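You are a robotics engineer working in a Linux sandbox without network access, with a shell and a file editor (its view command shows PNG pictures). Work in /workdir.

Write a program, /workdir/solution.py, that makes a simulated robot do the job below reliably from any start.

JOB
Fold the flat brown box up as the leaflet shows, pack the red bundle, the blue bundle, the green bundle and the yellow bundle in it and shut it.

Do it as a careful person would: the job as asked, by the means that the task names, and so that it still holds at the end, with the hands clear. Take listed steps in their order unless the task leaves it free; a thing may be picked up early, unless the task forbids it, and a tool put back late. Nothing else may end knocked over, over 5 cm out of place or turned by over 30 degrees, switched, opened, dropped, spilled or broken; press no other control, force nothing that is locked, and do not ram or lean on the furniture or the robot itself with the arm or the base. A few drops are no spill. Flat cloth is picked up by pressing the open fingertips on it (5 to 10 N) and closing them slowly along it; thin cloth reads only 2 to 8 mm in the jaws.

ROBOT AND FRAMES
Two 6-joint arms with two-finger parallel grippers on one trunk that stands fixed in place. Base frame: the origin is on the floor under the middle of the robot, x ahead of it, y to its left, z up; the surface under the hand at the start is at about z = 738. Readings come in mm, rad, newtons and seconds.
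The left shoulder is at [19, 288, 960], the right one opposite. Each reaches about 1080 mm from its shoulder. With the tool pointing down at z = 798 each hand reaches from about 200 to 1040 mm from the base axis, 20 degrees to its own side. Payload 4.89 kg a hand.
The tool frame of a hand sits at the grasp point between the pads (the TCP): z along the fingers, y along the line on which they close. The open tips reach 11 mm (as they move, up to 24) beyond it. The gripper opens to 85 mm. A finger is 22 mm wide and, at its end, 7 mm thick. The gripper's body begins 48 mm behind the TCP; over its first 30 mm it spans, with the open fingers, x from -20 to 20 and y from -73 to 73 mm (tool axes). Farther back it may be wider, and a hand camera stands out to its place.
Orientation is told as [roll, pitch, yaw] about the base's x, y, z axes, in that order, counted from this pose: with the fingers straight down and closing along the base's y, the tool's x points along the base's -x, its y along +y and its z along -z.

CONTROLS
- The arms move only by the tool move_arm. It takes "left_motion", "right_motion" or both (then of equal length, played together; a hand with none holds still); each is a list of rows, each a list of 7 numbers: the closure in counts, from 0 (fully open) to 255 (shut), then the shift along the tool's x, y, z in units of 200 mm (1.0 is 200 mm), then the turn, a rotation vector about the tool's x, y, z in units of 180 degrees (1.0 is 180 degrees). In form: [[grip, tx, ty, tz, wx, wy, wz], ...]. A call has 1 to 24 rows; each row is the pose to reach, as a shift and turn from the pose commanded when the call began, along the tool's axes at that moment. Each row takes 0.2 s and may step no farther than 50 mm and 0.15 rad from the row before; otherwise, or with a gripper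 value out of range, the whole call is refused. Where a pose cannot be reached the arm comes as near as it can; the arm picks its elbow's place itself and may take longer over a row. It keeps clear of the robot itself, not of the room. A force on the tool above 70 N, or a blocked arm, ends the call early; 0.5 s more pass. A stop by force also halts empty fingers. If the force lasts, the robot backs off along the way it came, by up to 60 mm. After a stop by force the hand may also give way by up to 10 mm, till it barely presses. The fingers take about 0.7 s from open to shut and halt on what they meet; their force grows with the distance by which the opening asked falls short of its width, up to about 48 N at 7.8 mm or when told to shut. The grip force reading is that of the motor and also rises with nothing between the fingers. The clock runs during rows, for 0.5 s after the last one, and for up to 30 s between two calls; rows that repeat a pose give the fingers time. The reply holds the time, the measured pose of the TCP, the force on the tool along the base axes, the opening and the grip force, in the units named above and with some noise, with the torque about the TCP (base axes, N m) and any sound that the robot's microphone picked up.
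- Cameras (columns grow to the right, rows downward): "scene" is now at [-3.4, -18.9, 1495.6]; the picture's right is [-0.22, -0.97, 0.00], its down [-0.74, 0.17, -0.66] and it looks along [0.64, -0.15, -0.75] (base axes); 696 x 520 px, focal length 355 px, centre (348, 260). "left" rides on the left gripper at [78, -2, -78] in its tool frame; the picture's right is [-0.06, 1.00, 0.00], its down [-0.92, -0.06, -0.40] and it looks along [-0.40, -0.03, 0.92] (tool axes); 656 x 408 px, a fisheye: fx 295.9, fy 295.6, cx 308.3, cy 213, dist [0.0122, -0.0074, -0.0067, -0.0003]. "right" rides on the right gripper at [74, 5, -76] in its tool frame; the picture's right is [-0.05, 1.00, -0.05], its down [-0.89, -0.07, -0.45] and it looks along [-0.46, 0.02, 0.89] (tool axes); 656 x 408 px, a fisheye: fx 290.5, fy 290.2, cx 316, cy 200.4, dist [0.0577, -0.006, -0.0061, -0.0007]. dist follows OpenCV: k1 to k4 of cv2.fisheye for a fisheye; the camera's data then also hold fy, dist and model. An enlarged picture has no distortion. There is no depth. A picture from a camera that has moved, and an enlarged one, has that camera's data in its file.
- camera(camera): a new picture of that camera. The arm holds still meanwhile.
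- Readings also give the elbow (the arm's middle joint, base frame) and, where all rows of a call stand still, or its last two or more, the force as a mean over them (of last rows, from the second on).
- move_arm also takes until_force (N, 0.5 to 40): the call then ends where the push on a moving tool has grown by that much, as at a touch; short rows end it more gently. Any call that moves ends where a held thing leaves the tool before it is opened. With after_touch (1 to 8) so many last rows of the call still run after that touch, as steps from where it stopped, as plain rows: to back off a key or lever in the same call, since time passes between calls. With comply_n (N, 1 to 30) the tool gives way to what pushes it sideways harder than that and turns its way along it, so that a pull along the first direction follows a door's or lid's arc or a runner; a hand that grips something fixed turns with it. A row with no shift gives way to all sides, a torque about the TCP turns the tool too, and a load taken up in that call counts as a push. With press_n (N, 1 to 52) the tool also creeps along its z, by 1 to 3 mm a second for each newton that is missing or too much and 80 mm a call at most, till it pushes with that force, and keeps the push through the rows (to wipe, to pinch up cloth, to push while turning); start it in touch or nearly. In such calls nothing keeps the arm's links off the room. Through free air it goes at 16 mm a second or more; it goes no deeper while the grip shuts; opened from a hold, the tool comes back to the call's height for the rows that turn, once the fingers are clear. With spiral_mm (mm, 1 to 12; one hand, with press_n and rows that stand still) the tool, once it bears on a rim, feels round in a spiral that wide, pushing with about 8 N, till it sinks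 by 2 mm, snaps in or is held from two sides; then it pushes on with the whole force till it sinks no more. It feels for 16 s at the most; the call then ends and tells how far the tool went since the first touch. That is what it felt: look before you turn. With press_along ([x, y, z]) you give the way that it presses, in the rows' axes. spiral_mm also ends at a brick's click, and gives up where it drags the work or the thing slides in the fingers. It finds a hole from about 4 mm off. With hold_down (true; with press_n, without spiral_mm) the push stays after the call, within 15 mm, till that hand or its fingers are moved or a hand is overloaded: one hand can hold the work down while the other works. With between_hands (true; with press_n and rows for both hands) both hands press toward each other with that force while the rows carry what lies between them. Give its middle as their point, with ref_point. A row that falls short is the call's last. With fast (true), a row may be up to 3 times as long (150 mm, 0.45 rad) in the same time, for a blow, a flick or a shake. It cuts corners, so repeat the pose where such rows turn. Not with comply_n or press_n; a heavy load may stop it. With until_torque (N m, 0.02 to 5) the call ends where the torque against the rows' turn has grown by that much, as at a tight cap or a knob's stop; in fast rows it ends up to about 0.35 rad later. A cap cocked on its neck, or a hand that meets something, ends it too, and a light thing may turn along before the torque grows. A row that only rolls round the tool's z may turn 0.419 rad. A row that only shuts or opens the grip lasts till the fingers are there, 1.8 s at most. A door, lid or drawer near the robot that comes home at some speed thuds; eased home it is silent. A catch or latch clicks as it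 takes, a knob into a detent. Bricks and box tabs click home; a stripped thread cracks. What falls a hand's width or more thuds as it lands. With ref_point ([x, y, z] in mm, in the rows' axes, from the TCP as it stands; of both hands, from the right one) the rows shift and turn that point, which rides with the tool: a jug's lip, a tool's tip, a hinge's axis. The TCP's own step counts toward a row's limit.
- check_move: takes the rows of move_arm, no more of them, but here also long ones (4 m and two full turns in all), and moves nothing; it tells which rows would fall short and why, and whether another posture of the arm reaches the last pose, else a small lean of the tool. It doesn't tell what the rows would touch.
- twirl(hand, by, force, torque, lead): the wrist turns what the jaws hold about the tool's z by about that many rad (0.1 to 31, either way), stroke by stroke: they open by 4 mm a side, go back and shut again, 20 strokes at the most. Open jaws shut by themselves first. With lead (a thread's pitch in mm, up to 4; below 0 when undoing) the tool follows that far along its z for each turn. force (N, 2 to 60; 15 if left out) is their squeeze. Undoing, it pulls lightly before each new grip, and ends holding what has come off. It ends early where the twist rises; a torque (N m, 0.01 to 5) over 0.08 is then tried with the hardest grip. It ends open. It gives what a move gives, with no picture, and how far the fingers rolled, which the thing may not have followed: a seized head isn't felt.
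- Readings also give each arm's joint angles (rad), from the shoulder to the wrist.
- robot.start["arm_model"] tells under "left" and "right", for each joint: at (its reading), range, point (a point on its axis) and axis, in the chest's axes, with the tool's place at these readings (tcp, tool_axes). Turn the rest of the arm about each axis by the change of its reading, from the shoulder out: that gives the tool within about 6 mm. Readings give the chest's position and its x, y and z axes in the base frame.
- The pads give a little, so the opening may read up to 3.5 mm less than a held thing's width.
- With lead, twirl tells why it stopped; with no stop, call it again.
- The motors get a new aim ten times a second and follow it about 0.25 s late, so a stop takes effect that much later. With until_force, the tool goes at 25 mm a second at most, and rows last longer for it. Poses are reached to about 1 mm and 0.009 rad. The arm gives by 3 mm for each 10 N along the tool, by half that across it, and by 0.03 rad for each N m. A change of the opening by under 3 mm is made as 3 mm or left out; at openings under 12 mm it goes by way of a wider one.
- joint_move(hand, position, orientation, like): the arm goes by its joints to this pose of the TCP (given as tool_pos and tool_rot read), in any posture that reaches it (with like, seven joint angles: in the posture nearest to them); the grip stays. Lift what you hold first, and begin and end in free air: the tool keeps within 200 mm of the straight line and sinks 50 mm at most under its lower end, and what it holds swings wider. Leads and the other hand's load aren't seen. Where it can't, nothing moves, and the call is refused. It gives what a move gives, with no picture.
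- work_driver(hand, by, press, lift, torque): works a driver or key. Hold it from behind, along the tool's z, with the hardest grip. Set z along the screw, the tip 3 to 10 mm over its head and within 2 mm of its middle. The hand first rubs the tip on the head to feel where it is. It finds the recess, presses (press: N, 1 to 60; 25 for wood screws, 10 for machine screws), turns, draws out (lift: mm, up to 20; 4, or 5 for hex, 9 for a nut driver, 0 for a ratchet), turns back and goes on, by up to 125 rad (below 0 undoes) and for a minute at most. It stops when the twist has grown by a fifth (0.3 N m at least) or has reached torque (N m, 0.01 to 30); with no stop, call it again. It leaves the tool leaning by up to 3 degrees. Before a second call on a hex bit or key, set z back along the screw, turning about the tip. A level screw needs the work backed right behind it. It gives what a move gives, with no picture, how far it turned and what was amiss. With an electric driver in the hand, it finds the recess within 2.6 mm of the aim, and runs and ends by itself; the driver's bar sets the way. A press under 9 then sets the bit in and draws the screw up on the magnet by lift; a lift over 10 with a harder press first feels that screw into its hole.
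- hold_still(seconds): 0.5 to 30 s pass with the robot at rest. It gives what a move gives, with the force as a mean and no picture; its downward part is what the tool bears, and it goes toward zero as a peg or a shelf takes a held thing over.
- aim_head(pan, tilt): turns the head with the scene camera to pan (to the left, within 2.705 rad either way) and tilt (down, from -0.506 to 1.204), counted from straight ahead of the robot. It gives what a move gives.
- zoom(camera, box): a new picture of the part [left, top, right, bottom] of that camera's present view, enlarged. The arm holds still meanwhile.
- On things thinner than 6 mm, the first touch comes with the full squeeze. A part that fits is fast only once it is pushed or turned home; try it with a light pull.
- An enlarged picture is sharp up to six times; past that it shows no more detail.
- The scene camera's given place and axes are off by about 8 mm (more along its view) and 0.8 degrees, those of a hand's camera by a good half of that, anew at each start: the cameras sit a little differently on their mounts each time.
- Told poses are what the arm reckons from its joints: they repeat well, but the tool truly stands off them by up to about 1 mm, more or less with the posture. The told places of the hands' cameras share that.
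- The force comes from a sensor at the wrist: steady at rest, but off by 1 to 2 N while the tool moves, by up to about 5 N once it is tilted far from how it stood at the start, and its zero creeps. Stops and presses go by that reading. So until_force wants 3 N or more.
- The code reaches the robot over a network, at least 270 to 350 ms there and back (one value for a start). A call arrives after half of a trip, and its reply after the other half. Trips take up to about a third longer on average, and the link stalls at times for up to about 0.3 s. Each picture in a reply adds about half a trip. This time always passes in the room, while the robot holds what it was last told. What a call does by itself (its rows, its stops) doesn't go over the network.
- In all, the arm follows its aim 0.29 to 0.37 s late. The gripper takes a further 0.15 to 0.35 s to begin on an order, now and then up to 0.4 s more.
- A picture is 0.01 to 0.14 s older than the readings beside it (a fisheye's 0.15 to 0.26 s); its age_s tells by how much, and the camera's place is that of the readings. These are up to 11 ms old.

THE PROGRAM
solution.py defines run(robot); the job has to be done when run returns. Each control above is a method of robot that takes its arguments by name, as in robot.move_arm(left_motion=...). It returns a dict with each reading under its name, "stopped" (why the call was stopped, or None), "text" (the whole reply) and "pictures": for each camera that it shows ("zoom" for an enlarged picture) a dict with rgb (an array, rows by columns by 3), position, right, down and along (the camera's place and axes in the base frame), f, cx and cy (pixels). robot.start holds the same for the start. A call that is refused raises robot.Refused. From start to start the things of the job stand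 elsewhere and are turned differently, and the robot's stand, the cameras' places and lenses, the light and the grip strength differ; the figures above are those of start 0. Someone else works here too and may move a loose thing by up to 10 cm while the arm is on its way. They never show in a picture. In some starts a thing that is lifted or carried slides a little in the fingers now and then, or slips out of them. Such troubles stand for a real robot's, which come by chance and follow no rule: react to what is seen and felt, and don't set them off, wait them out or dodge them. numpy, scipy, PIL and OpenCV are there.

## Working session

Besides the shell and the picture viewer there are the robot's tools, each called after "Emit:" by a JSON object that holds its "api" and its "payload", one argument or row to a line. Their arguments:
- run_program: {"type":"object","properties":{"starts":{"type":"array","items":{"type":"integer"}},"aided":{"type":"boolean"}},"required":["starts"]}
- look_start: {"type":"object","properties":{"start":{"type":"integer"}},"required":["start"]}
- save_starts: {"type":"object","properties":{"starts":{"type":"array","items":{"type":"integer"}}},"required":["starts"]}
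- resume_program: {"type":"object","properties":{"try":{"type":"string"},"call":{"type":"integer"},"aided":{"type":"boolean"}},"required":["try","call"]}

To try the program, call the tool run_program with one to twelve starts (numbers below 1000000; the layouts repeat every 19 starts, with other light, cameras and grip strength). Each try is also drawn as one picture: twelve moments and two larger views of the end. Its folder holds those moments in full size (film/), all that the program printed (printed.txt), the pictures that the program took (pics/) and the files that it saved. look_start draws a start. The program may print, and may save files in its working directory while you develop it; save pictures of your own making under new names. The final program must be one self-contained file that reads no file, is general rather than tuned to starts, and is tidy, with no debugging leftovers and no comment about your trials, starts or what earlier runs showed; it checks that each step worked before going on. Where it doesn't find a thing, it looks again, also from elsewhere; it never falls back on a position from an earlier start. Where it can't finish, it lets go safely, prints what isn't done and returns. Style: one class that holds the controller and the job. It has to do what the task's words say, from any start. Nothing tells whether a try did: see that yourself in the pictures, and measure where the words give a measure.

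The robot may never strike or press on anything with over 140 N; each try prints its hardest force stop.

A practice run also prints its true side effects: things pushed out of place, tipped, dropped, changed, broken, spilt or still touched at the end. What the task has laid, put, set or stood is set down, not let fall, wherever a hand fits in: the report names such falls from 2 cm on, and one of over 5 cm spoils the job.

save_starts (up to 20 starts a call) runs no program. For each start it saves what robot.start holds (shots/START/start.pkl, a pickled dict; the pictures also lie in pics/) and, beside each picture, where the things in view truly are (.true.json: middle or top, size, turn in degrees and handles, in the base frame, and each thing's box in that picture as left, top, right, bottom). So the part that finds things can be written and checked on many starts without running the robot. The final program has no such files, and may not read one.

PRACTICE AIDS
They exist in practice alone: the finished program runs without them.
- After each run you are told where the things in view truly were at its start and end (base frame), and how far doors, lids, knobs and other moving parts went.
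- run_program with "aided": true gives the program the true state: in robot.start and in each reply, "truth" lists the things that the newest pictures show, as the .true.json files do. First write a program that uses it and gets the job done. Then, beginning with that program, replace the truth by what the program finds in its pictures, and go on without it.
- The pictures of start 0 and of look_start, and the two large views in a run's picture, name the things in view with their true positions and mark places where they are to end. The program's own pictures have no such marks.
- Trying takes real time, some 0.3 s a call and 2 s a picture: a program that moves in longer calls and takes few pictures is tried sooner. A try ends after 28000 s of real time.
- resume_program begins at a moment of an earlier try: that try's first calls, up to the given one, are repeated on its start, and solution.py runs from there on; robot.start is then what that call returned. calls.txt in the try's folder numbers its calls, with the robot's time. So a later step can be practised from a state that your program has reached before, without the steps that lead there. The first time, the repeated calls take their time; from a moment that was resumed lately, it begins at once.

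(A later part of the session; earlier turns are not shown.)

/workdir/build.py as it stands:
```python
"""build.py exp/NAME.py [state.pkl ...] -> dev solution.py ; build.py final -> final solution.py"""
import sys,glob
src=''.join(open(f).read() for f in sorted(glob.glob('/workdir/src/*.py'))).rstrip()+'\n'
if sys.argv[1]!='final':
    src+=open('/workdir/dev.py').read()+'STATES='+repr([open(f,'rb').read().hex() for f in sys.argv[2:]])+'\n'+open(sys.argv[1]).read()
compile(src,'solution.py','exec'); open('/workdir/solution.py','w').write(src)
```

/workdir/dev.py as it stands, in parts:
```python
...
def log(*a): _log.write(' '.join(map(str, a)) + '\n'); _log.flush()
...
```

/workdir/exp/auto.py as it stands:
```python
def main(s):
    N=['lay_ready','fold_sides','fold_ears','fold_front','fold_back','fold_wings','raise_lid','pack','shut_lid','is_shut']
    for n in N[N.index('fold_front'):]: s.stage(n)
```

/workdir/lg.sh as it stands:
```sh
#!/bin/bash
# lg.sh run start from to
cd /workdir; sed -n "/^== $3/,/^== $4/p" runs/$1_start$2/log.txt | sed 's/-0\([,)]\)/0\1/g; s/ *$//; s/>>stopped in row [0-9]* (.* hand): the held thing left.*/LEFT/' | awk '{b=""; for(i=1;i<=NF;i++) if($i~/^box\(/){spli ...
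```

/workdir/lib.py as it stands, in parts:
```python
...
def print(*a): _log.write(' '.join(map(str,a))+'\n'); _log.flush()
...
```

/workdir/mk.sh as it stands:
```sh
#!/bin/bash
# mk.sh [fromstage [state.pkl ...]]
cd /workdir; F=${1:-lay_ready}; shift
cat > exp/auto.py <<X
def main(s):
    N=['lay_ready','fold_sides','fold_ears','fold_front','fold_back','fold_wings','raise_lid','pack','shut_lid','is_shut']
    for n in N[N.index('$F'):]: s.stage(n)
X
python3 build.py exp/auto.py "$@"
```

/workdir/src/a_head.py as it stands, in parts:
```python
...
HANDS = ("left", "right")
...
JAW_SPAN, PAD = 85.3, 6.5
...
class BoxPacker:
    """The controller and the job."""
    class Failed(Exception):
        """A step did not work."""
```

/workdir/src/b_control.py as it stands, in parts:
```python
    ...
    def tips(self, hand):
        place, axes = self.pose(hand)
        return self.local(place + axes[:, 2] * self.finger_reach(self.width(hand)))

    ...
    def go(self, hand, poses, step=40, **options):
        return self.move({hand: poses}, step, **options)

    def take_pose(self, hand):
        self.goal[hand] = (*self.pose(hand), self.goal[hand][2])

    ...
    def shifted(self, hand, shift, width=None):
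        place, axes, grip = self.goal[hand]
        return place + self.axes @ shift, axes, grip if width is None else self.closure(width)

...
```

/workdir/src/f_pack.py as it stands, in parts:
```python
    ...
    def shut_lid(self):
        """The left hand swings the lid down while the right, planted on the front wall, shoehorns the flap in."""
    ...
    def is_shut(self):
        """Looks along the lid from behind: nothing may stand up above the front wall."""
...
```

```bash
cd /workdir && cat > src/g_run.py <<'E'

    def shut(self):
        self.shut_lid()
        if not self.is_shut():
            raise self.Failed("the lid does not stay shut")

    # ------------------------------------------------------------------ the job

    def let_go(self):
        """Opens the hands where they are and takes them up."""
        for hand in HANDS:
            self.take_pose(hand)
            width = min(self.width(hand) + 12, JAW_SPAN)
            rise = max(180 - self.tips(hand)[2], 0)
            try:
                self.go(hand, [self.shifted(hand, 0 * Z, width)] * 4 + [self.shifted(hand, rise * Z, width)], 15)
            except (self.Failed, self.robot.Refused) as trouble:
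                print(f"The {hand} hand is not clear: {trouble}")

    def run(self):
        steps = [("laying the box ready", self.lay_ready), ("the side walls", self.fold_sides),
                 ("the ears", self.fold_ears), ("the front wall", self.fold_front),
                 ("the back wall and the flap", self.fold_back), ("the wings", self.fold_wings),
                 ("raising the lid", self.raise_lid), ("packing", self.pack), ("shutting the lid", self.shut)]
        for number, (_, step) in enumerate(steps):
            try:
                step()
            except (self.Failed, self.robot.Refused) as trouble:
                self.let_go()
                print(f"Stopped: {trouble}. Not done: {', '.join(name for name, _ in steps[number:])}.")
                return
        print("The box is folded, packed and shut.")


def run(robot):
    BoxPacker(robot).run()
E
cat > sum.py <<'E'
import sys,glob,re
for d in sorted(glob.glob(f'/workdir/runs/{sys.argv[1]}_start*'),key=lambda d:int(d.split('start')[1])):
    L=open(d+'/log.txt').read().split('\n'); o=[]; F=0; st=None; n0=0
    for l in L:
        m=re.match(r'== (\w+) call (\d+)|(END) call (\d+)',l)
        if m:
            n=int(m[2] or m[4])
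            if st: o.append(f'{st[-4:]}{n-n0}/{F}')
            st=m[1]; n0=n; F=0
        for f in re.findall(r'F\(([^)]*)\)',l): F=max(F,round(sum(float(x)**2 for x in f.split(','))**.5))
    e=[l for l in L if 'Failed:' in l or 'Error' in l or 'Refused' in l or l.startswith('  ->')]
    x=[l.split()[0]+':'+l.split('>>')[1][:60] for l in L if '>>' in l and 'held thing left' not in l and 'heard: click' not in l]
    print(d.split('start')[1],' '.join(o),*[a[-70:].strip() for a in e],*x[:3])
E
cp -r src tmp/src_053; ./mk.sh
```

```text
(no output)
```

Emit:
{"api": "run_program", "payload": {
  "starts": [38,39,41,42,43,44,45,46],
  "aided": true
}}

```text
start 38: the program ran to its end; ended at 158 s after 70 calls; force stops 0; side effects: none; picture: runs/054_start38/film.png
truly, at the start (base frame, mm): flat brown box middle [481.0, 110.0, 740.0], turned 9.0 degrees; red bundle middle [639.0, -169.0, 751.0], turned -31.0 degrees; flat brown box inside top [481.0, 112.0, 741.0], turned 9.0 degrees; blue bundle middle [487.0, -483.0, 751.0], turned 57.0 degrees; green bundle middle [707.0, -209.0, 751.0], turned 173.0 degrees; yellow bundle middle [696.0, -357.0, 751.0], turned 179.0 degrees; flat brown box right side middle [598.0, 128.0, 740.0], turned to 0.0 degrees (shut 90.0, open 0.0); leaflet middle [783.0, 136.0, 871.0], turned -97.0 degrees; flat brown box right front ear middle [613.0, 24.0, 740.0], turned to -0.0 degrees (shut 90.0, open 0.0); flat brown box front wall middle [497.0, 8.0, 740.0], turned to -0.0 degrees (shut 90.0, open 0.0); flat brown box right back ear middle [582.0, 230.0, 740.0], turned to 0.0 degrees (shut 90.0, open 0.0); flat brown box back wall middle [465.0, 213.0, 740.0], turned to -0.0 degrees (shut 90.0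, open 0.0); flat brown box wall top middle [500.0, -16.0, 740.0], turned to -0.0 degrees (shut 90.0, open 0.0); flat brown box inner wall middle [504.0, -40.0, 740.0], turned to 0.0 degrees (shut 90.0, open 0.0); flat brown box left side middle [364.0, 93.0, 740.0], turned to 0.0 degrees (shut 90.0, open 0.0); flat brown box left front ear middle [380.0, -12.0, 740.0], turned to -0.0 degrees (shut 90.0, open 0.0)
truly, at the end (base frame, mm): flat brown box middle [471.0, 111.0, 740.0], turned 9.0 degrees; red bundle middle [639.0, -169.0, 751.0], turned -31.0 degrees; flat brown box inside top [471.0, 113.0, 741.0], turned 9.0 degrees; blue bundle middle [487.0, -483.0, 751.0], turned 57.0 degrees; green bundle middle [707.0, -209.0, 751.0], turned 173.0 degrees; yellow bundle middle [696.0, -357.0, 751.0], turned 179.0 degrees; flat brown box back wall middle [456.0, 213.0, 740.0], turned to 0.0 degrees (shut 90.0, open 0.0); flat brown box left back ear middle [339.0, 195.0, 740.0], turned to 0.0 degrees (shut 90.0, open 0.0); flat brown box left side middle [354.0, 93.0, 740.0], turned to 0.0 degrees (shut 90.0, open 0.0); flat brown box right back ear middle [573.0, 230.0, 740.0], turned to 0.0 degrees (shut 90.0, open 0.0); flat brown box lid middle [441.0, 310.0, 740.0], turned to -0.0 degrees (shut 90.0, open 0.0); flat brown box right side middle [588.0, 128.0, 740.0], turned to 0.0 degrees (shut 90.0, open 0.0); flat brown box front wall middle [486.0, 9.0, 740.0], turned to 0.0 degrees (shut 90.0, open 0.0); flat brown box left lid wing middle [334.0, 297.0, 740.0], turned to 0.0 degrees (shut 90.0, open 0.0); flat brown box right lid wing middle [548.0, 329.0, 740.0], turned to 0.0 degrees (shut 90.0, open 0.0); flat brown box wall top middle [490.0, -16.0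, 740.0], turned to -0.0 degrees (shut 90.0, open 0.0)
truly, parts that move: flat brown box right side turns from 90 (shut) to 0 (open) degrees: 0 at the start, 0 to 0 on the way, 0 at the end; flat brown box right front ear turns from 90 (shut) to 0 (open) degrees: -0 at the start, -0 to -0 on the way, -0 at the end; flat brown box front wall turns from 90 (shut) to 0 (open) degrees: -0 at the start, -0 to -0 on the way, 0 at the end; flat brown box right back ear turns from 90 (shut) to 0 (open) degrees: 0 at the start, 0 to 0 on the way, 0 at the end; flat brown box back wall turns from 90 (shut) to 0 (open) degrees: -0 at the start, -0 to -0 on the way, 0 at the end; flat brown box wall top turns from 90 (shut) to 0 (open) degrees: -0 at the start, -0 to -0 on the way, -0 at the end; flat brown box inner wall turns from 90 (shut) to 0 (open) degrees: 0 at the start, 0 to 0 on the way, 0 at the end; flat brown box left side turns from 90 (shut) to 0 (open) degrees: 0 at the start, 0 to 0 on the way, 0 at the end

start 39: the program ran to its end; ended at 196 s after 84 calls; force stops 0; side effects: flat box is still touched; picture: runs/054_start39/film.png
truly, at the start (base frame, mm): flat brown box middle [622.0, 85.0, 739.0], turned 1.0 degrees; red bundle middle [831.0, -104.0, 750.0], turned -21.0 degrees; flat brown box inside top [622.0, 86.0, 741.0], turned 1.0 degrees; blue bundle middle [681.0, -153.0, 750.0], turned 96.0 degrees; green bundle middle [676.0, -286.0, 750.0], turned -99.0 degrees; yellow bundle middle [621.0, -234.0, 750.0], turned -74.0 degrees; flat brown box lid middle [619.0, 286.0, 739.0], turned to 0.0 degrees (shut 90.0, open 0.0); flat brown box back wall middle [620.0, 188.0, 739.0], turned to -0.0 degrees (shut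 90.0, open 0.0); flat brown box right lid wing middle [727.0, 291.0, 739.0], turned to 0.0 degrees (shut 90.0, open 0.0); flat brown box right back ear middle [738.0, 190.0, 739.0], turned to 0.0 degrees (shut 90.0, open 0.0); leaflet middle [879.0, 190.0, 871.0], turned -80.0 degrees; flat brown box lid flap middle [617.0, 379.0, 739.0], turned to 0.0 degrees (shut 90.0, open 0.0); flat brown box left lid wing middle [510.0, 287.0, 739.0], turned to 0.0 degrees (shut 90.0, open 0.0); flat brown box left back ear middle [503.0, 185.0, 739.0], turned to 0.0 degrees (shut 90.0, open 0.0); flat brown box right side middle [741.0, 87.0, 739.0], turned to 0.0 degrees (shut 90.0, open 0.0); flat brown box left side middle [504.0, 82.0, 739.0], turned to 0.0 degrees (shut 90.0, open 0.0)
truly, at the end (base frame, mm): flat brown box middle [548.0, 70.0, 739.0], turned 7.0 degrees; red bundle middle [831.0, -104.0, 750.0], turned -21.0 degrees; flat brown box inside top [548.0, 71.0, 741.0], turned 7.0 degrees; blue bundle middle [681.0, -153.0, 750.0], turned 96.0 degrees; green bundle middle [676.0, -286.0, 750.0], turned -99.0 degrees; yellow bundle middle [621.0, -234.0, 750.0], turned -74.0 degrees; flat brown box left side middle [431.0, 55.0, 742.0], turned to 5.3 degrees (shut 90.0, open 0.0); flat brown box front wall middle [561.0, -33.0, 740.0], turned to 0.1 degrees (shut 90.0, open 0.0); flat brown box left back ear middle [418.0, 157.0, 742.0], turned to 0.6 degrees (shut 90.0, open 0.0); flat brown box right side middle [645.0, 82.0, 761.0], turned to 86.9 degrees (shut 90.0, open 0.0); flat brown box wall top middle [564.0, -57.0, 740.0], turned to -0.0 degrees (shut 90.0, open 0.0); flat brown box back wall middle [535.0, 172.0, 740.0], turned to 0.0 degrees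 (shut 90.0, open 0.0); flat brown box inner wall middle [567.0, -82.0, 740.0], turned to -0.0 degrees (shut 90.0, open 0.0); flat brown box right front ear middle [664.0, -21.0, 761.0], turned to -14.1 degrees (shut 90.0, open 0.0); flat brown box left front ear middle [444.0, -49.0, 742.0], turned to 0.4 degrees (shut 90.0, open 0.0); flat brown box right back ear middle [638.0, 184.0, 761.0], turned to -14.1 degrees (shut 90.0, open 0.0)
truly, parts that move: flat brown box lid turns from 90 (shut) to 0 (open) degrees: 0 at the start, 0 to 0 on the way, -0 at the end; flat brown box back wall turns from 90 (shut) to 0 (open) degrees: -0 at the start, -0 to -0 on the way, 0 at the end; flat brown box right lid wing turns from 90 (shut) to 0 (open) degrees: 0 at the start, 0 to 0 on the way, 0 at the end; flat brown box right back ear turns from 90 (shut) to 0 (open) degrees: 0 at the start, -31.5 to 0.1 on the way, -14.1 at the end; flat brown box lid flap turns from 90 (shut) to 0 (open) degrees: 0 at the start, 0 to 0 on the way, -0 at the end; flat brown box left lid wing turns from 90 (shut) to 0 (open) degrees: 0 at the start, 0 to 0 on the way, 0 at the end; flat brown box left back ear turns from 90 (shut) to 0 (open) degrees: 0 at the start, 0 to 0.6 on the way, 0.6 at the end; flat brown box right side turns from 90 (shut) to 0 (open) degrees: 0 at the start, 0 to 147.4 on the way, 86.9 at the end

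start 41: the program ran to its end; ended at 192 s after 76 calls; force stops 0; side effects: none; picture: runs/054_start41/film.png
truly, at the start (base frame, mm): flat brown box middle [614.0, -146.0, 747.0], turned -26.0 degrees; red bundle middle [651.0, -430.0, 759.0], turned 64.0 degrees; flat brown box inside top [615.0, -145.0, 748.0], turned -26.0 degrees; blue bundle middle [597.0, -596.0, 759.0], turned 118.0 degrees; green bundle middle [459.0, -579.0, 759.0], turned -62.0 degrees; yellow bundle middle [514.0, -368.0, 759.0], turned 22.0 degrees; flat brown box left back ear middle [553.0, -2.0, 747.0], turned to 0.0 degrees (shut 90.0, open 0.0); flat brown box left side middle [508.0, -94.0, 747.0], turned to 0.0 degrees (shut 90.0, open 0.0); flat brown box back wall middle [659.0, -53.0, 747.0], turned to -0.0 degrees (shut 90.0, open 0.0); flat brown box left lid wing middle [606.0, 85.0, 747.0], turned to 0.0 degrees (shut 90.0, open 0.0); flat brown box inner wall middle [547.0, -283.0, 747.0], turned to 0.0 degrees (shut 90.0, open 0.0); flat brown box lid middle [702.0, 35.0, 747.0], turned to 0.0 degrees (shut 90.0, open 0.0); flat brown box left front ear middle [462.0, -189.0, 747.0], turned to -0.0 degrees (shut 90.0, open 0.0); flat brown box wall top middle [558.0, -261.0, 747.0], turned to -0.0 degrees (shut 90.0, open 0.0); flat brown box front wall middle [569.0, -239.0, 747.0], turned to -0.0 degrees (shut 90.0, open 0.0); flat brown box right back ear middle [765.0, -106.0, 747.0], turned to 0.0 degrees (shut 90.0, open 0.0)
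truly, at the end (base frame, mm): flat brown box middle [610.0, -144.0, 747.0], turned -26.0 degrees; red bundle middle [651.0, -430.0, 759.0], turned 64.0 degrees; flat brown box inside top [611.0, -143.0, 748.0], turned -26.0 degrees; blue bundle middle [597.0, -596.0, 759.0], turned 118.0 degrees; green bundle middle [459.0, -579.0, 759.0], turned -62.0 degrees; yellow bundle middle [514.0, -368.0, 759.0], turned 22.0 degrees; flat brown box left back ear middle [549.0, 0.0, 747.0], turned to 0.0 degrees (shut 90.0, open 0.0); flat brown box left side middle [504.0, -92.0, 747.0], turned to 0.0 degrees (shut 90.0, open 0.0); flat brown box back wall middle [655.0, -51.0, 747.0], turned to 0.0 degrees (shut 90.0, open 0.0); flat brown box left lid wing middle [602.0, 87.0, 747.0], turned to 0.0 degrees (shut 90.0, open 0.0); flat brown box lid middle [698.0, 37.0, 747.0], turned to -0.0 degrees (shut 90.0, open 0.0); flat brown box left front ear middle [458.0, -187.0, 747.0], turned to 0.0 degrees (shut 90.0, open 0.0); flat brown box front wall middle [565.0, -237.0, 747.0], turned to 0.0 degrees (shut 90.0, open 0.0); flat brown box right back ear middle [761.0, -104.0, 747.0], turned to 0.0 degrees (shut 90.0, open 0.0); flat brown box right side middle [716.0, -196.0, 747.0], turned to 0.0 degrees (shut 90.0, open 0.0); flat brown box wall top middle [554.0, -259.0, 747.0], turned to -0.0 degrees (shut 90.0, open 0.0)
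truly, parts that move: flat brown box left back ear turns from 90 (shut) to 0 (open) degrees: 0 at the start, 0 to 0 on the way, 0 at the end; flat brown box left side turns from 90 (shut) to 0 (open) degrees: 0 at the start, 0 to 0 on the way, 0 at the end; flat brown box back wall turns from 90 (shut) to 0 (open) degrees: -0 at the start, -0 to -0 on the way, 0 at the end; flat brown box left lid wing turns from 90 (shut) to 0 (open) degrees: 0 at the start, 0 to 0 on the way, 0 at the end; flat brown box inner wall turns from 90 (shut) to 0 (open) degrees: 0 at the start, 0 to 0 on the way, -0 at the end; flat brown box lid turns from 90 (shut) to 0 (open) degrees: 0 at the start, 0 to 0 on the way, -0 at the end; flat brown box left front ear turns from 90 (shut) to 0 (open) degrees: -0 at the start, -0 to -0 on the way, 0 at the end; flat brown box wall top turns from 90 (shut) to 0 (open) degrees: -0 at the start, -0 to -0 on the way, -0 at the end

start 42: the program ran to its end; ended at 161 s after 66 calls; force stops 0; side effects: none; picture: runs/054_start42/film.png
truly, at the start (base frame, mm): flat brown box middle [671.0, -118.0, 748.0], turned 18.0 degrees; red bundle middle [604.0, -561.0, 760.0], turned -4.0 degrees; flat brown box inside top [671.0, -117.0, 749.0], turned 18.0 degrees; blue bundle middle [557.0, -398.0, 760.0], turned 94.0 degrees; green bundle middle [478.0, -512.0, 760.0], turned 4.0 degrees; yellow bundle middle [718.0, -459.0, 760.0], turned 85.0 degrees; flat brown box left back ear middle [528.0, -56.0, 748.0], turned to 0.0 degrees (shut 90.0, open 0.0); flat brown box back wall middle [640.0, -20.0, 748.0], turned to -0.0 degrees (shut 90.0, open 0.0); flat brown box left lid wing middle [506.0, 43.0, 748.0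], turned to 0.0 degrees (shut 90.0, open 0.0); flat brown box lid middle [610.0, 73.0, 748.0], turned to 0.0 degrees (shut 90.0, open 0.0); flat brown box left side middle [559.0, -154.0, 748.0], turned to 0.0 degrees (shut 90.0, open 0.0); flat brown box lid flap middle [582.0, 162.0, 748.0], turned to 0.0 degrees (shut 90.0, open 0.0); flat brown box right back ear middle [753.0, 15.0, 748.0], turned to 0.0 degrees (shut 90.0, open 0.0); flat brown box right lid wing middle [713.0, 109.0, 748.0], turned to 0.0 degrees (shut 90.0, open 0.0); flat brown box right side middle [784.0, -83.0, 748.0], turned to 0.0 degrees (shut 90.0, open 0.0); flat brown box left front ear middle [591.0, -255.0, 748.0], turned to -0.0 degrees (shut 90.0, open 0.0)
truly, at the end (base frame, mm): flat brown box middle [579.0, -103.0, 748.0], turned -2.0 degrees; red bundle middle [604.0, -561.0, 760.0], turned -4.0 degrees; flat brown box inside top [579.0, -102.0, 749.0], turned -2.0 degrees; blue bundle middle [557.0, -398.0, 760.0], turned 94.0 degrees; green bundle middle [478.0, -512.0, 760.0], turned 4.0 degrees; yellow bundle middle [718.0, -459.0, 760.0], turned 85.0 degrees; flat brown box back wall middle [583.0, 0.0, 748.0], turned to -0.0 degrees (shut 90.0, open 0.0); flat brown box right back ear middle [701.0, -5.0, 748.0], turned to 0.0 degrees (shut 90.0, open 0.0); flat brown box right side middle [697.0, -108.0, 748.0], turned to 0.0 degrees (shut 90.0, open 0.0); flat brown box left back ear middle [465.0, 4.0, 748.0], turned to 0.0 degrees (shut 90.0, open 0.0); flat brown box left side middle [461.0, -99.0, 748.0], turned to 0.0 degrees (shut 90.0, open 0.0); flat brown box lid middle [586.0, 98.0, 748.0], turned to 0.0 degrees (shut 90.0, open 0.0); flat brown box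 front wall middle [575.0, -207.0, 748.0], turned to 0.0 degrees (shut 90.0, open 0.0); flat brown box right lid wing middle [695.0, 97.0, 748.0], turned to 0.0 degrees (shut 90.0, open 0.0); flat brown box wall top middle [574.0, -231.0, 748.0], turned to -0.0 degrees (shut 90.0, open 0.0); flat brown box left lid wing middle [478.0, 105.0, 748.0], turned to 0.0 degrees (shut 90.0, open 0.0)
truly, parts that move: flat brown box left back ear turns from 90 (shut) to 0 (open) degrees: 0 at the start, 0 to 0 on the way, 0 at the end; flat brown box back wall turns from 90 (shut) to 0 (open) degrees: -0 at the start, -0 to -0 on the way, -0 at the end; flat brown box left lid wing turns from 90 (shut) to 0 (open) degrees: 0 at the start, 0 to 0 on the way, 0 at the end; flat brown box lid turns from 90 (shut) to 0 (open) degrees: 0 at the start, 0 to 0 on the way, 0 at the end; flat brown box left side turns from 90 (shut) to 0 (open) degrees: 0 at the start, 0 to 0 on the way, 0 at the end; flat brown box lid flap turns from 90 (shut) to 0 (open) degrees: 0 at the start, 0 to 0 on the way, -0 at the end; flat brown box right back ear turns from 90 (shut) to 0 (open) degrees: 0 at the start, 0 to 0 on the way, 0 at the end; flat brown box right lid wing turns from 90 (shut) to 0 (open) degrees: 0 at the start, 0 to 0 on the way, 0 at the end

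start 43: the program ran to its end; ended at 158 s after 63 calls; force stops 0; side effects: none; picture: runs/054_start43/film.png
truly, at the start (base frame, mm): flat brown box middle [625.0, 21.0, 732.0], turned 8.0 degrees; red bundle middle [653.0, -383.0, 742.0], turned 166.0 degrees; flat brown box inside top [625.0, 23.0, 733.0], turned 8.0 degrees; blue bundle middle [521.0, -325.0, 742.0], turned 164.0 degrees; green bundle middle [636.0, -217.0, 742.0], turned -110.0 degrees; yellow bundle middle [752.0, -312.0, 742.0], turned -8.0 degrees; flat brown box back wall middle [610.0, 124.0, 732.0], turned to -0.0 degrees (shut 90.0, open 0.0); flat brown box right side middle [742.0, 38.0, 732.0], turned to 0.0 degrees (shut 90.0, open 0.0); flat brown box right back ear middle [727.0, 139.0, 732.0], turned to 0.0 degrees (shut 90.0, open 0.0); flat brown box front wall middle [639.0, -81.0, 732.0], turned to -0.0 degrees (shut 90.0, open 0.0); flat brown box left side middle [508.0, 5.0, 732.0], turned to 0.0 degrees (shut 90.0, open 0.0); flat brown box left back ear middle [494.0, 107.0, 732.0], turned to 0.0 degrees (shut 90.0, open 0.0); flat brown box lid middle [597.0, 221.0, 732.0], turned to 0.0 degrees (shut 90.0, open 0.0); flat brown box wall top middle [643.0, -106.0, 732.0], turned to -0.0 degrees (shut 90.0, open 0.0); flat brown box right front ear middle [756.0, -66.0, 732.0], turned to -0.0 degrees (shut 90.0, open 0.0); flat brown box right lid wing middle [704.0, 239.0, 732.0], turned to 0.0 degrees (shut 90.0, open 0.0)
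truly, at the end (base frame, mm): flat brown box middle [624.0, 21.0, 732.0], turned 8.0 degrees; red bundle middle [653.0, -383.0, 742.0], turned 166.0 degrees; flat brown box inside top [624.0, 23.0, 733.0], turned 8.0 degrees; blue bundle middle [521.0, -325.0, 742.0], turned 164.0 degrees; green bundle middle [636.0, -217.0, 742.0], turned -110.0 degrees; yellow bundle middle [752.0, -312.0, 742.0], turned -8.0 degrees; flat brown box back wall middle [610.0, 124.0, 732.0], turned to -0.0 degrees (shut 90.0, open 0.0); flat brown box left back ear middle [493.0, 107.0, 732.0], turned to 0.0 degrees (shut 90.0, open 0.0); flat brown box left side middle [507.0, 5.0, 732.0], turned to 0.0 degrees (shut 90.0, open 0.0); flat brown box lid middle [596.0, 221.0, 732.0], turned to 0.0 degrees (shut 90.0, open 0.0); flat brown box right back ear middle [727.0, 139.0, 732.0], turned to 0.0 degrees (shut 90.0, open 0.0); flat brown box front wall middle [639.0, -81.0, 732.0], turned to 0.0 degrees (shut 90.0, open 0.0); flat brown box right side middle [741.0, 38.0, 732.0], turned to 0.0 degrees (shut 90.0, open 0.0); flat brown box left lid wing middle [488.0, 208.0, 732.0], turned to 0.0 degrees (shut 90.0, open 0.0); flat brown box left front ear middle [522.0, -99.0, 732.0], turned to 0.0 degrees (shut 90.0, open 0.0); flat brown box wall top middle [642.0, -106.0, 732.0], turned to -0.0 degrees (shut 90.0, open 0.0)
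truly, parts that move: flat brown box back wall turns from 90 (shut) to 0 (open) degrees: -0 at the start, -0 to -0 on the way, -0 at the end; flat brown box right side turns from 90 (shut) to 0 (open) degrees: 0 at the start, 0 to 0 on the way, 0 at the end; flat brown box right back ear turns from 90 (shut) to 0 (open) degrees: 0 at the start, 0 to 0 on the way, 0 at the end; flat brown box front wall turns from 90 (shut) to 0 (open) degrees: -0 at the start, -0 to -0 on the way, 0 at the end; flat brown box left side turns from 90 (shut) to 0 (open) degrees: 0 at the start, 0 to 0 on the way, 0 at the end; flat brown box left back ear turns from 90 (shut) to 0 (open) degrees: 0 at the start, 0 to 0 on the way, 0 at the end; flat brown box lid turns from 90 (shut) to 0 (open) degrees: 0 at the start, 0 to 0 on the way, 0 at the end; flat brown box wall top turns from 90 (shut) to 0 (open) degrees: -0 at the start, -0 to -0 on the way, -0 at the end

start 44: the program ran to its end; ended at 685 s after 273 calls; force stops 0; side effects: none; picture: runs/054_start44/film.png
truly, at the start (base frame, mm): flat brown box middle [594.0, -33.0, 751.0], turned -10.0 degrees; red bundle middle [678.0, -382.0, 762.0], turned 164.0 degrees; flat brown box inside top [594.0, -31.0, 752.0], turned -10.0 degrees; blue bundle middle [592.0, -321.0, 762.0], turned -174.0 degrees; green bundle middle [898.0, -362.0, 762.0], turned 38.0 degrees; yellow bundle middle [494.0, -251.0, 762.0], turned -54.0 degrees; flat brown box back wall middle [613.0, 68.0, 751.0], turned to -0.0 degrees (shut 90.0, open 0.0); flat brown box left side middle [478.0, -12.0, 751.0], turned to 0.0 degrees (shut 90.0, open 0.0); flat brown box left back ear middle [497.0, 89.0, 751.0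], turned to 0.0 degrees (shut 90.0, open 0.0); flat brown box front wall middle [575.0, -135.0, 751.0], turned to -0.0 degrees (shut 90.0, open 0.0); flat brown box left front ear middle [459.0, -115.0, 751.0], turned to -0.0 degrees (shut 90.0, open 0.0); flat brown box right side middle [710.0, -55.0, 751.0], turned to 0.0 degrees (shut 90.0, open 0.0); flat brown box lid middle [630.0, 165.0, 751.0], turned to 0.0 degrees (shut 90.0, open 0.0); flat brown box right back ear middle [728.0, 46.0, 751.0], turned to 0.0 degrees (shut 90.0, open 0.0); flat brown box wall top middle [571.0, -159.0, 751.0], turned to -0.0 degrees (shut 90.0, open 0.0); flat brown box left lid wing middle [524.0, 187.0, 751.0], turned to 0.0 degrees (shut 90.0, open 0.0)
truly, at the end (base frame, mm): flat brown box middle [540.0, 5.0, 751.0], turned -5.0 degrees; red bundle middle [604.0, -2.0, 765.0], turned 175.0 degrees; flat brown box inside top [540.0, 7.0, 752.0], turned -5.0 degrees; blue bundle middle [571.0, 4.0, 765.0], turned 175.0 degrees; green bundle middle [528.0, 10.0, 765.0], turned -5.0 degrees; yellow bundle middle [481.0, 13.0, 765.0], turned 175.0 degrees; flat brown box back wall middle [547.0, 88.0, 773.0], turned to 87.3 degrees (shut 90.0, open 0.0); flat brown box right back ear middle [619.0, 77.0, 772.0], turned to 89.4 degrees (shut 90.0, open 0.0); flat brown box left back ear middle [475.0, 90.0, 772.0], turned to 89.3 degrees (shut 90.0, open 0.0); flat brown box lid middle [541.0, 12.0, 791.0], turned to 95.2 degrees (shut 90.0, open 0.0); flat brown box right lid wing middle [630.0, 2.0, 774.0], turned to 96.9 degrees (shut 90.0, open 0.0); flat brown box left lid wing middle [450.0, 18.0, 774.0], turned to 93.2 degrees (shut 90.0, open 0.0); flat brown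 box right side middle [636.0, -3.0, 773.0], turned to 89.6 degrees (shut 90.0, open 0.0); flat brown box left side middle [444.0, 14.0, 773.0], turned to 89.6 degrees (shut 90.0, open 0.0); flat brown box lid flap middle [534.0, -65.0, 770.0], turned to 84.4 degrees (shut 90.0, open 0.0); flat brown box wall top middle [533.0, -73.0, 794.0], turned to 86.2 degrees (shut 90.0, open 0.0)
truly, parts that move: flat brown box back wall turns from 90 (shut) to 0 (open) degrees: -0 at the start, -0.1 to 90.6 on the way, 87.3 at the end; flat brown box left side turns from 90 (shut) to 0 (open) degrees: 0 at the start, -0.2 to 150.7 on the way, 89.6 at the end; flat brown box left back ear turns from 90 (shut) to 0 (open) degrees: 0 at the start, -45.5 to 154.5 on the way, 89.3 at the end; flat brown box front wall turns from 90 (shut) to 0 (open) degrees: -0 at the start, -0 to 91 on the way, 89.3 at the end; flat brown box left front ear turns from 90 (shut) to 0 (open) degrees: -0 at the start, -45.5 to 153.6 on the way, 89.5 at the end; flat brown box right side turns from 90 (shut) to 0 (open) degrees: 0 at the start, 0 to 146.4 on the way, 89.6 at the end; flat brown box lid turns from 90 (shut) to 0 (open) degrees: 0 at the start, -0.7 to 95.2 on the way, 95.2 at the end; flat brown box right back ear turns from 90 (shut) to 0 (open) degrees: 0 at the start, -27.9 to 154.8 on the way, 89.4 at the end

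start 45: the program ran to its end; ended at 154 s after 71 calls; force stops 0; side effects: none; picture: runs/054_start45/film.png
truly, at the start (base frame, mm): flat brown box middle [548.0, 67.0, 749.0], turned -4.0 degrees; red bundle middle [432.0, -320.0, 760.0], turned 47.0 degrees; flat brown box inside top [548.0, 69.0, 750.0], turned -4.0 degrees; blue bundle middle [548.0, -304.0, 760.0], turned -43.0 degrees; green bundle middle [635.0, -316.0, 760.0], turned -85.0 degrees; yellow bundle middle [490.0, -174.0, 760.0], turned -134.0 degrees; flat brown box right back ear middle [673.0, 160.0, 749.0], turned to 0.0 degrees (shut 90.0, open 0.0); flat brown box right side middle [666.0, 58.0, 749.0], turned to 0.0 degrees (shut 90.0, open 0.0); leaflet middle [826.0, -4.0, 880.0], turned -86.0 degrees; flat brown box right lid wing middle [671.0, 262.0, 749.0], turned to 0.0 degrees (shut 90.0, open 0.0); flat brown box back wall middle [556.0, 170.0, 749.0], turned to -0.0 degrees (shut 90.0, open 0.0); flat brown box lid middle [563.0, 268.0, 749.0], turned to 0.0 degrees (shut 90.0, open 0.0); flat brown box right front ear middle [658.0, -47.0, 749.0], turned to -0.0 degrees (shut 90.0, open 0.0); flat brown box front wall middle [540.0, -36.0, 749.0], turned to -0.0 degrees (shut 90.0, open 0.0); flat brown box left back ear middle [438.0, 178.0, 749.0], turned to 0.0 degrees (shut 90.0, open 0.0); flat brown box lid flap middle [570.0, 361.0, 749.0], turned to 0.0 degrees (shut 90.0, open 0.0)
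truly, at the end (base frame, mm): flat brown box middle [450.0, 89.0, 749.0], turned -3.0 degrees; red bundle middle [432.0, -320.0, 760.0], turned 47.0 degrees; flat brown box inside top [450.0, 90.0, 750.0], turned -3.0 degrees; blue bundle middle [548.0, -304.0, 760.0], turned -43.0 degrees; green bundle middle [635.0, -316.0, 760.0], turned -85.0 degrees; yellow bundle middle [490.0, -174.0, 760.0], turned -134.0 degrees; flat brown box back wall middle [456.0, 192.0, 749.0], turned to -0.0 degrees (shut 90.0, open 0.0); flat brown box left back ear middle [338.0, 198.0, 749.0], turned to 0.0 degrees (shut 90.0, open 0.0); flat brown box left side middle [332.0, 96.0, 749.0], turned to 0.0 degrees (shut 90.0, open 0.0); flat brown box lid middle [461.0, 290.0, 749.0], turned to 0.0 degrees (shut 90.0, open 0.0); flat brown box right back ear middle [573.0, 184.0, 749.0], turned to 0.0 degrees (shut 90.0, open 0.0); flat brown box right side middle [568.0, 82.0, 749.0], turned to 0.0 degrees (shut 90.0, open 0.0); flat brown box front wall middle [444.0, -14.0, 749.0], turned to 0.0 degrees (shut 90.0, open 0.0); flat brown box left lid wing middle [353.0, 299.0, 749.0], turned to 0.0 degrees (shut 90.0, open 0.0); flat brown box wall top middle [442.0, -39.0, 749.0], turned to -0.0 degrees (shut 90.0, open 0.0); flat brown box left front ear middle [326.0, -10.0, 749.0], turned to 0.0 degrees (shut 90.0, open 0.0)
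truly, parts that move: flat brown box right back ear turns from 90 (shut) to 0 (open) degrees: 0 at the start, 0 to 0 on the way, 0 at the end; flat brown box right side turns from 90 (shut) to 0 (open) degrees: 0 at the start, 0 to 0 on the way, 0 at the end; flat brown box right lid wing turns from 90 (shut) to 0 (open) degrees: 0 at the start, 0 to 0 on the way, 0 at the end; flat brown box back wall turns from 90 (shut) to 0 (open) degrees: -0 at the start, -0 to -0 on the way, -0 at the end; flat brown box lid turns from 90 (shut) to 0 (open) degrees: 0 at the start, 0 to 0 on the way, 0 at the end; flat brown box right front ear turns from 90 (shut) to 0 (open) degrees: -0 at the start, -0 to -0 on the way, -0 at the end; flat brown box front wall turns from 90 (shut) to 0 (open) degrees: -0 at the start, -0 to -0 on the way, 0 at the end; flat brown box left back ear turns from 90 (shut) to 0 (open) degrees: 0 at the start, 0 to 0 on the way, 0 at the end

start 46: the program ran to its end; ended at 677 s after 264 calls; force stops 0; side effects: none; picture: runs/054_start46/film.png
truly, at the start (base frame, mm): flat brown box middle [517.0, -53.0, 750.0], turned 4.0 degrees; red bundle middle [447.0, -266.0, 762.0], turned 33.0 degrees; flat brown box inside top [517.0, -51.0, 751.0], turned 4.0 degrees; blue bundle middle [515.0, -322.0, 762.0], turned -7.0 degrees; green bundle middle [445.0, -416.0, 762.0], turned 65.0 degrees; yellow bundle middle [601.0, -334.0, 762.0], turned -36.0 degrees; flat brown box right back ear middle [626.0, 58.0, 750.0], turned to 0.0 degrees (shut 90.0, open 0.0); flat brown box right side middle [635.0, -44.0, 750.0], turned to 0.0 degrees (shut 90.0, open 0.0); flat brown box back wall middle [509.0, 50.0,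 750.0], turned to -0.0 degrees (shut 90.0, open 0.0); leaflet middle [819.0, 10.0, 881.0], turned -95.0 degrees; flat brown box right lid wing middle [609.0, 159.0, 750.0], turned to 0.0 degrees (shut 90.0, open 0.0); flat brown box lid middle [501.0, 148.0, 750.0], turned to 0.0 degrees (shut 90.0, open 0.0); flat brown box right front ear middle [643.0, -149.0, 750.0], turned to -0.0 degrees (shut 90.0, open 0.0); flat brown box front wall middle [525.0, -156.0, 750.0], turned to -0.0 degrees (shut 90.0, open 0.0); flat brown box left back ear middle [391.0, 40.0, 750.0], turned to 0.0 degrees (shut 90.0, open 0.0); flat brown box wall top middle [527.0, -181.0, 750.0], turned to -0.0 degrees (shut 90.0, open 0.0)
truly, at the end (base frame, mm): flat brown box middle [457.0, -6.0, 750.0], turned -4.0 degrees; red bundle middle [523.0, -10.0, 765.0], turned -4.0 degrees; flat brown box inside top [457.0, -4.0, 751.0], turned -4.0 degrees; blue bundle middle [491.0, -4.0, 765.0], turned -3.0 degrees; green bundle middle [445.0, -2.0, 765.0], turned -4.0 degrees; yellow bundle middle [398.0, 3.0, 765.0], turned 176.0 degrees; flat brown box back wall middle [462.0, 77.0, 771.0], turned to 87.6 degrees (shut 90.0, open 0.0); flat brown box right back ear middle [534.0, 68.0, 771.0], turned to 89.6 degrees (shut 90.0, open 0.0); flat brown box left back ear middle [390.0, 77.0, 771.0], turned to 89.4 degrees (shut 90.0, open 0.0); flat brown box lid middle [457.0, 1.0, 789.0], turned to 94.8 degrees (shut 90.0, open 0.0); flat brown box right lid wing middle [546.0, -7.0, 773.0], turned to 97.9 degrees (shut 90.0, open 0.0); flat brown box left lid wing middle [366.0, 5.0, 773.0], turned to 93.3 degrees (shut 90.0, open 0.0); flat brown box right side middle [553.0, -12.0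, 771.0], turned to 89.6 degrees (shut 90.0, open 0.0); flat brown box left side middle [360.0, 0.0, 771.0], turned to 89.5 degrees (shut 90.0, open 0.0); flat brown box lid flap middle [452.0, -76.0, 769.0], turned to 84.8 degrees (shut 90.0, open 0.0); flat brown box wall top middle [452.0, -84.0, 793.0], turned to 86.4 degrees (shut 90.0, open 0.0)
truly, parts that move: flat brown box right back ear turns from 90 (shut) to 0 (open) degrees: 0 at the start, -33 to 154 on the way, 89.6 at the end; flat brown box right side turns from 90 (shut) to 0 (open) degrees: 0 at the start, 0 to 147.8 on the way, 89.6 at the end; flat brown box back wall turns from 90 (shut) to 0 (open) degrees: -0 at the start, -0 to 90.6 on the way, 87.6 at the end; flat brown box right lid wing turns from 90 (shut) to 0 (open) degrees: 0 at the start, 0 to 164.8 on the way, 97.9 at the end; flat brown box lid turns from 90 (shut) to 0 (open) degrees: 0 at the start, -0.7 to 94.8 on the way, 94.8 at the end; flat brown box right front ear turns from 90 (shut) to 0 (open) degrees: -0 at the start, -33.1 to 152.7 on the way, 89.5 at the end; flat brown box front wall turns from 90 (shut) to 0 (open) degrees: -0 at the start, -0 to 90.8 on the way, 89.3 at the end; flat brown box left back ear turns from 90 (shut) to 0 (open) degrees: 0 at the start, -50.5 to 153.4 on the way, 89.4 at the end
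```

```bash
cd /workdir && python3 sum.py 054
```

```text
38 eady70/13 acker.Failed: the flat box does not come to lie where it can be folded
39 eady31/12 ides53/42 <run_path>.BoxPacker.Failed: a panel does not fold up
41 eady76/13 acker.Failed: the flat box does not come to lie where it can be folded
42 eady66/16 acker.Failed: the flat box does not come to lie where it can be folded
43 eady63/11 acker.Failed: the flat box does not come to lie where it can be folded
44 eady39/11 ides32/43 ears32/44 ront31/22 back10/5 ings34/37 _lid14/26 pack66/1 _lid12/24 shut3/2 -> True
45 eady71/11 acker.Failed: the flat box does not come to lie where it can be folded
46 eady31/11 ides32/44 ears32/44 ront30/24 back10/5 ings34/40 _lid14/23 pack66/2 _lid12/22 shut3/2 -> True
```

```bash
cd /workdir; for s in 38 41 42 43 45; do echo "--- $s"; ./lg.sh 054 $s lay_ready END | grep -E "^(fit|search)" | tr -d "'" | awk '{printf "%s | ", $0}' | cut -c1-900; echo; done; ./lg.sh 054 41 lay_ready END | sed -n 2,16p;  ./lg.sh 054 39 fold_sides END | sed -n 17,36p
```

```text
--- 38
search 0.74 box(-3.0,-1.1,0.0)-0.1 | fit [s] [246] box(0.7,-2.7,0.0)-0.1 | search 0.70 box(-0.2,-1.1,-0.1)-0.4 | fit [s] [241] box(0.8,-2.3,-0.1)-0.3 | search 0.70 box(-2.0,-0.8,-0.3)-0.5 | fit [s] [238] box(0.4,-2.0,-0.3)-0.3 | search 0.69 box(3.8,-1.7,-0.3)-0.4 | fit [s] [237] box(0.9,-2.1,-0.3)-0.2 | search 0.69 box(3.4,-1.7,-0.3)-0.5 | fit [s] [237] box(0.8,-2.1,-0.3)-0.3 | search 0.69 box(2.9,-1.6,-0.2)-0.5 | fit [s] [237] box(0.4,-2.0,-0.2)-0.3 | search 0.69 box(2.9,-1.6,-0.2)-0.5 | fit [s] [237] box(0.5,-2.2,-0.2)-0.2 | 

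--- 41
search 0.96 box(-15.2,-1.4,7.0)+1.0 | fit [s] [271] box(-14.2,4.6,7.0)+0.1 | search 0.98 box(-8.3,2.6,0.6)+1.1 | fit [s] [347] box(-9.3,2.1,0.6)+0.0 | search 0.99 box(-9.2,2.3,0.6)+0.8 | fit [s] [346] box(-9.4,1.8,0.6)-0.2 | search 0.98 box(-9.8,2.6,0.7)+1.1 | fit [s] [342] box(-9.3,2.2,0.7)+0.0 | search 0.98 box(-10.5,2.5,0.5)+1.1 | fit [s] [323] box(-9.0,2.6,0.5)+0.0 | search 0.97 box(-11.4,2.3,0.6)+0.8 | fit [s] [340] box(-8.9,2.1,0.6)-0.2 | search 0.96 box(-12.0,2.5,0.7)+1.1 | fit [s] [344] box(-9.3,2.3,0.7)+0.1 | 

--- 42
search 0.94 box(-11.7,5.9,8.0)+0.0 | fit [s] [330] box(-11.9,6.5,8.0)+0.8 | search 0.68 box(-7.2,6.8,0.2)-0.0 | fit [s] [231] box(-5.4,1.6,0.2)+0.3 | search 0.68 box(-7.1,6.4,-0.0)-0.8 | fit [s] [230] box(-5.0,1.6,-0.0)+0.4 | search 0.68 box(-7.4,6.6,0.1)-0.9 | fit [s] [230] box(-5.2,1.5,0.1)+0.4 | search 0.67 box(-8.7,7.3,-0.1)-1.0 | fit [s] [230] box(-5.2,1.3,-0.1)+0.6 | search 0.67 box(-1.8,-0.4,0.1)+1.6 | fit [s] [230] box(-5.2,1.1,0.1)+0.4 | search 0.68 box(-1.7,-0.3,-0.0)+1.2 | fit [s] [232] box(-5.1,1.2,-0.0)+0.6 | 

--- 43
search 0.94 box(5.3,5.0,-8.0)+2.0 | fit [s] [337] box(3.1,9.8,-8.0)+0.7 | search 0.97 box(-2.6,5.8,0.5)+2.0 | fit [s] [339] box(-3.2,8.5,0.5)+0.8 | search 0.97 box(-2.6,5.8,0.5)+2.0 | fit [s] [338] box(-3.0,8.5,0.5)+0.8 | search 0.97 box(-2.6,5.8,0.7)+2.0 | fit [s] [338] box(-3.1,8.6,0.7)+0.8 | search 0.97 box(-3.4,5.9,0.4)+2.0 | fit [s] [338] box(-3.5,8.6,0.4)+0.7 | search 0.97 box(-3.4,5.9,0.5)+2.0 | fit [s] [337] box(-3.5,8.6,0.5)+0.8 | search 0.97 box(-3.4,5.9,0.5)+2.0 | fit [s] [338] box(-3.4,8.6,0.5)+0.7 | 

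--- 45
search 1.00 box(16.2,-4.2,9.0)-1.3 | fit [s] [350] box(13.0,-2.1,9.0)-0.6 | search 0.83 box(18.0,-1.1,0.2)-0.7 | fit [s] [288] box(19.6,0.9,0.2)-0.3 | search 0.80 box(17.0,-0.7,0.2)-0.7 | fit [s] [270] box(19.7,1.0,0.2)-0.4 | search 0.78 box(14.6,1.2,0.1)-0.4 | fit [s] [255] box(20.7,1.1,0.1)-0.2 | search 0.77 box(14.1,1.1,0.1)-0.4 | fit [s] [256] box(20.3,0.9,0.1)-0.2 | search 0.76 box(14.0,1.1,0.1)-0.4 | fit [s] [256] box(20.5,0.9,0.1)-0.3 | search 0.76 box(14.0,1.1,0.3)-0.4 | fit [s] [256] box(20.5,0.8,0.3)-0.2 | 

1 l(-110,330,400)F(0,0,0)w85 r(-110,-290,400)F(1,-1,-1)w85 box(13.8,-146.3,7.0)-26.0
search 0.96 box(-15.2,-1.4,7.0)+1.0
fit ['s'] [271] box(-14.2,4.6,7.0)+0.1
bundles r(-23,8)-1 b(-1,-18)+4 g(-5,-24)+4 y(-18,0)-0
5 l(0,61,29)F(0,0,0)w80 
6 l(0,61,9)F(-1,0,1)w80  touch
7 l(0,60,9)F(-4,0,10)w81 
8 l(72,37,10)F(-1,0,0)w80 box(55.5,-16.7,7.0)-13.0 LEFT
9 l(4,59,9)F(5,-2,10)w81 
10 l(0,60,71)F(-1,0,0)w80  LEFT
11 l(4,59,99)F(-1,0,0)w80 
12 l(-173,419,394)F(0,-1,0)w85 r(-33,-184,394)F(1,0,0)w85 
search 0.98 box(-8.3,2.6,0.6)+1.1
fit ['s'] [347] box(-9.3,2.1,0.6)+0.0
bundles r(-15,7)+0 b(-3,-10)+4 g(-6,-17)+4 y(-13,3)+2
47 l(121,35,32)F(0,0,-1)w0 fs=4 box(-1.5,-0.5,0.0)+0.5
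48 l(121,35,32)F(0,0,0)w0 
49 l(155,35,32)F(-1,1,0)w0 
50 l(49,214,126)F(0,0,0)w0 
fit ['l'] [107] box(0.4,0.2,0.0)-0.1
52 l(152,34,7)F(-1,1,0)w0 
53 l(142,36,2)F(21,2,2)w0 box(-0.9,-0.0,0.0)+0.9
54 l(121,36,34)F(7,3,3)w0 fs=59 box(-2.8,-0.3,0.0)+1.2
55 l(121,36,34)F(6,3,4)w0 
56 l(153,35,32)F(-1,0,0)w0 fs=31 
57 l(50,215,125)F(0,1,0)w0 
fit ['l'] [104] box(0.6,-0.2,0.0)+0.1
59 l(119,34,87)F(-1,1,-1)w56 
60 l(120,35,4)F(0,0,0)w56 
61 l(40,35,24)F(4,2,14)w57 fs=144 fbe=-21 ffe=-21 
62 l(39,35,22)F(3,1,11)w56 fs=147 fbe=-32 ffe=-32 
63 l(89,35,34)F(-1,0,-1)w56 fs=87 fbe=-14 ffe=-14 
64 l(-49,214,125)F(0,0,0)w0 
fit ['l'] [101] box(0.4,-0.1,0.0)-0.0
66 l(-153,36,7)F(0,0,0)w0 
```

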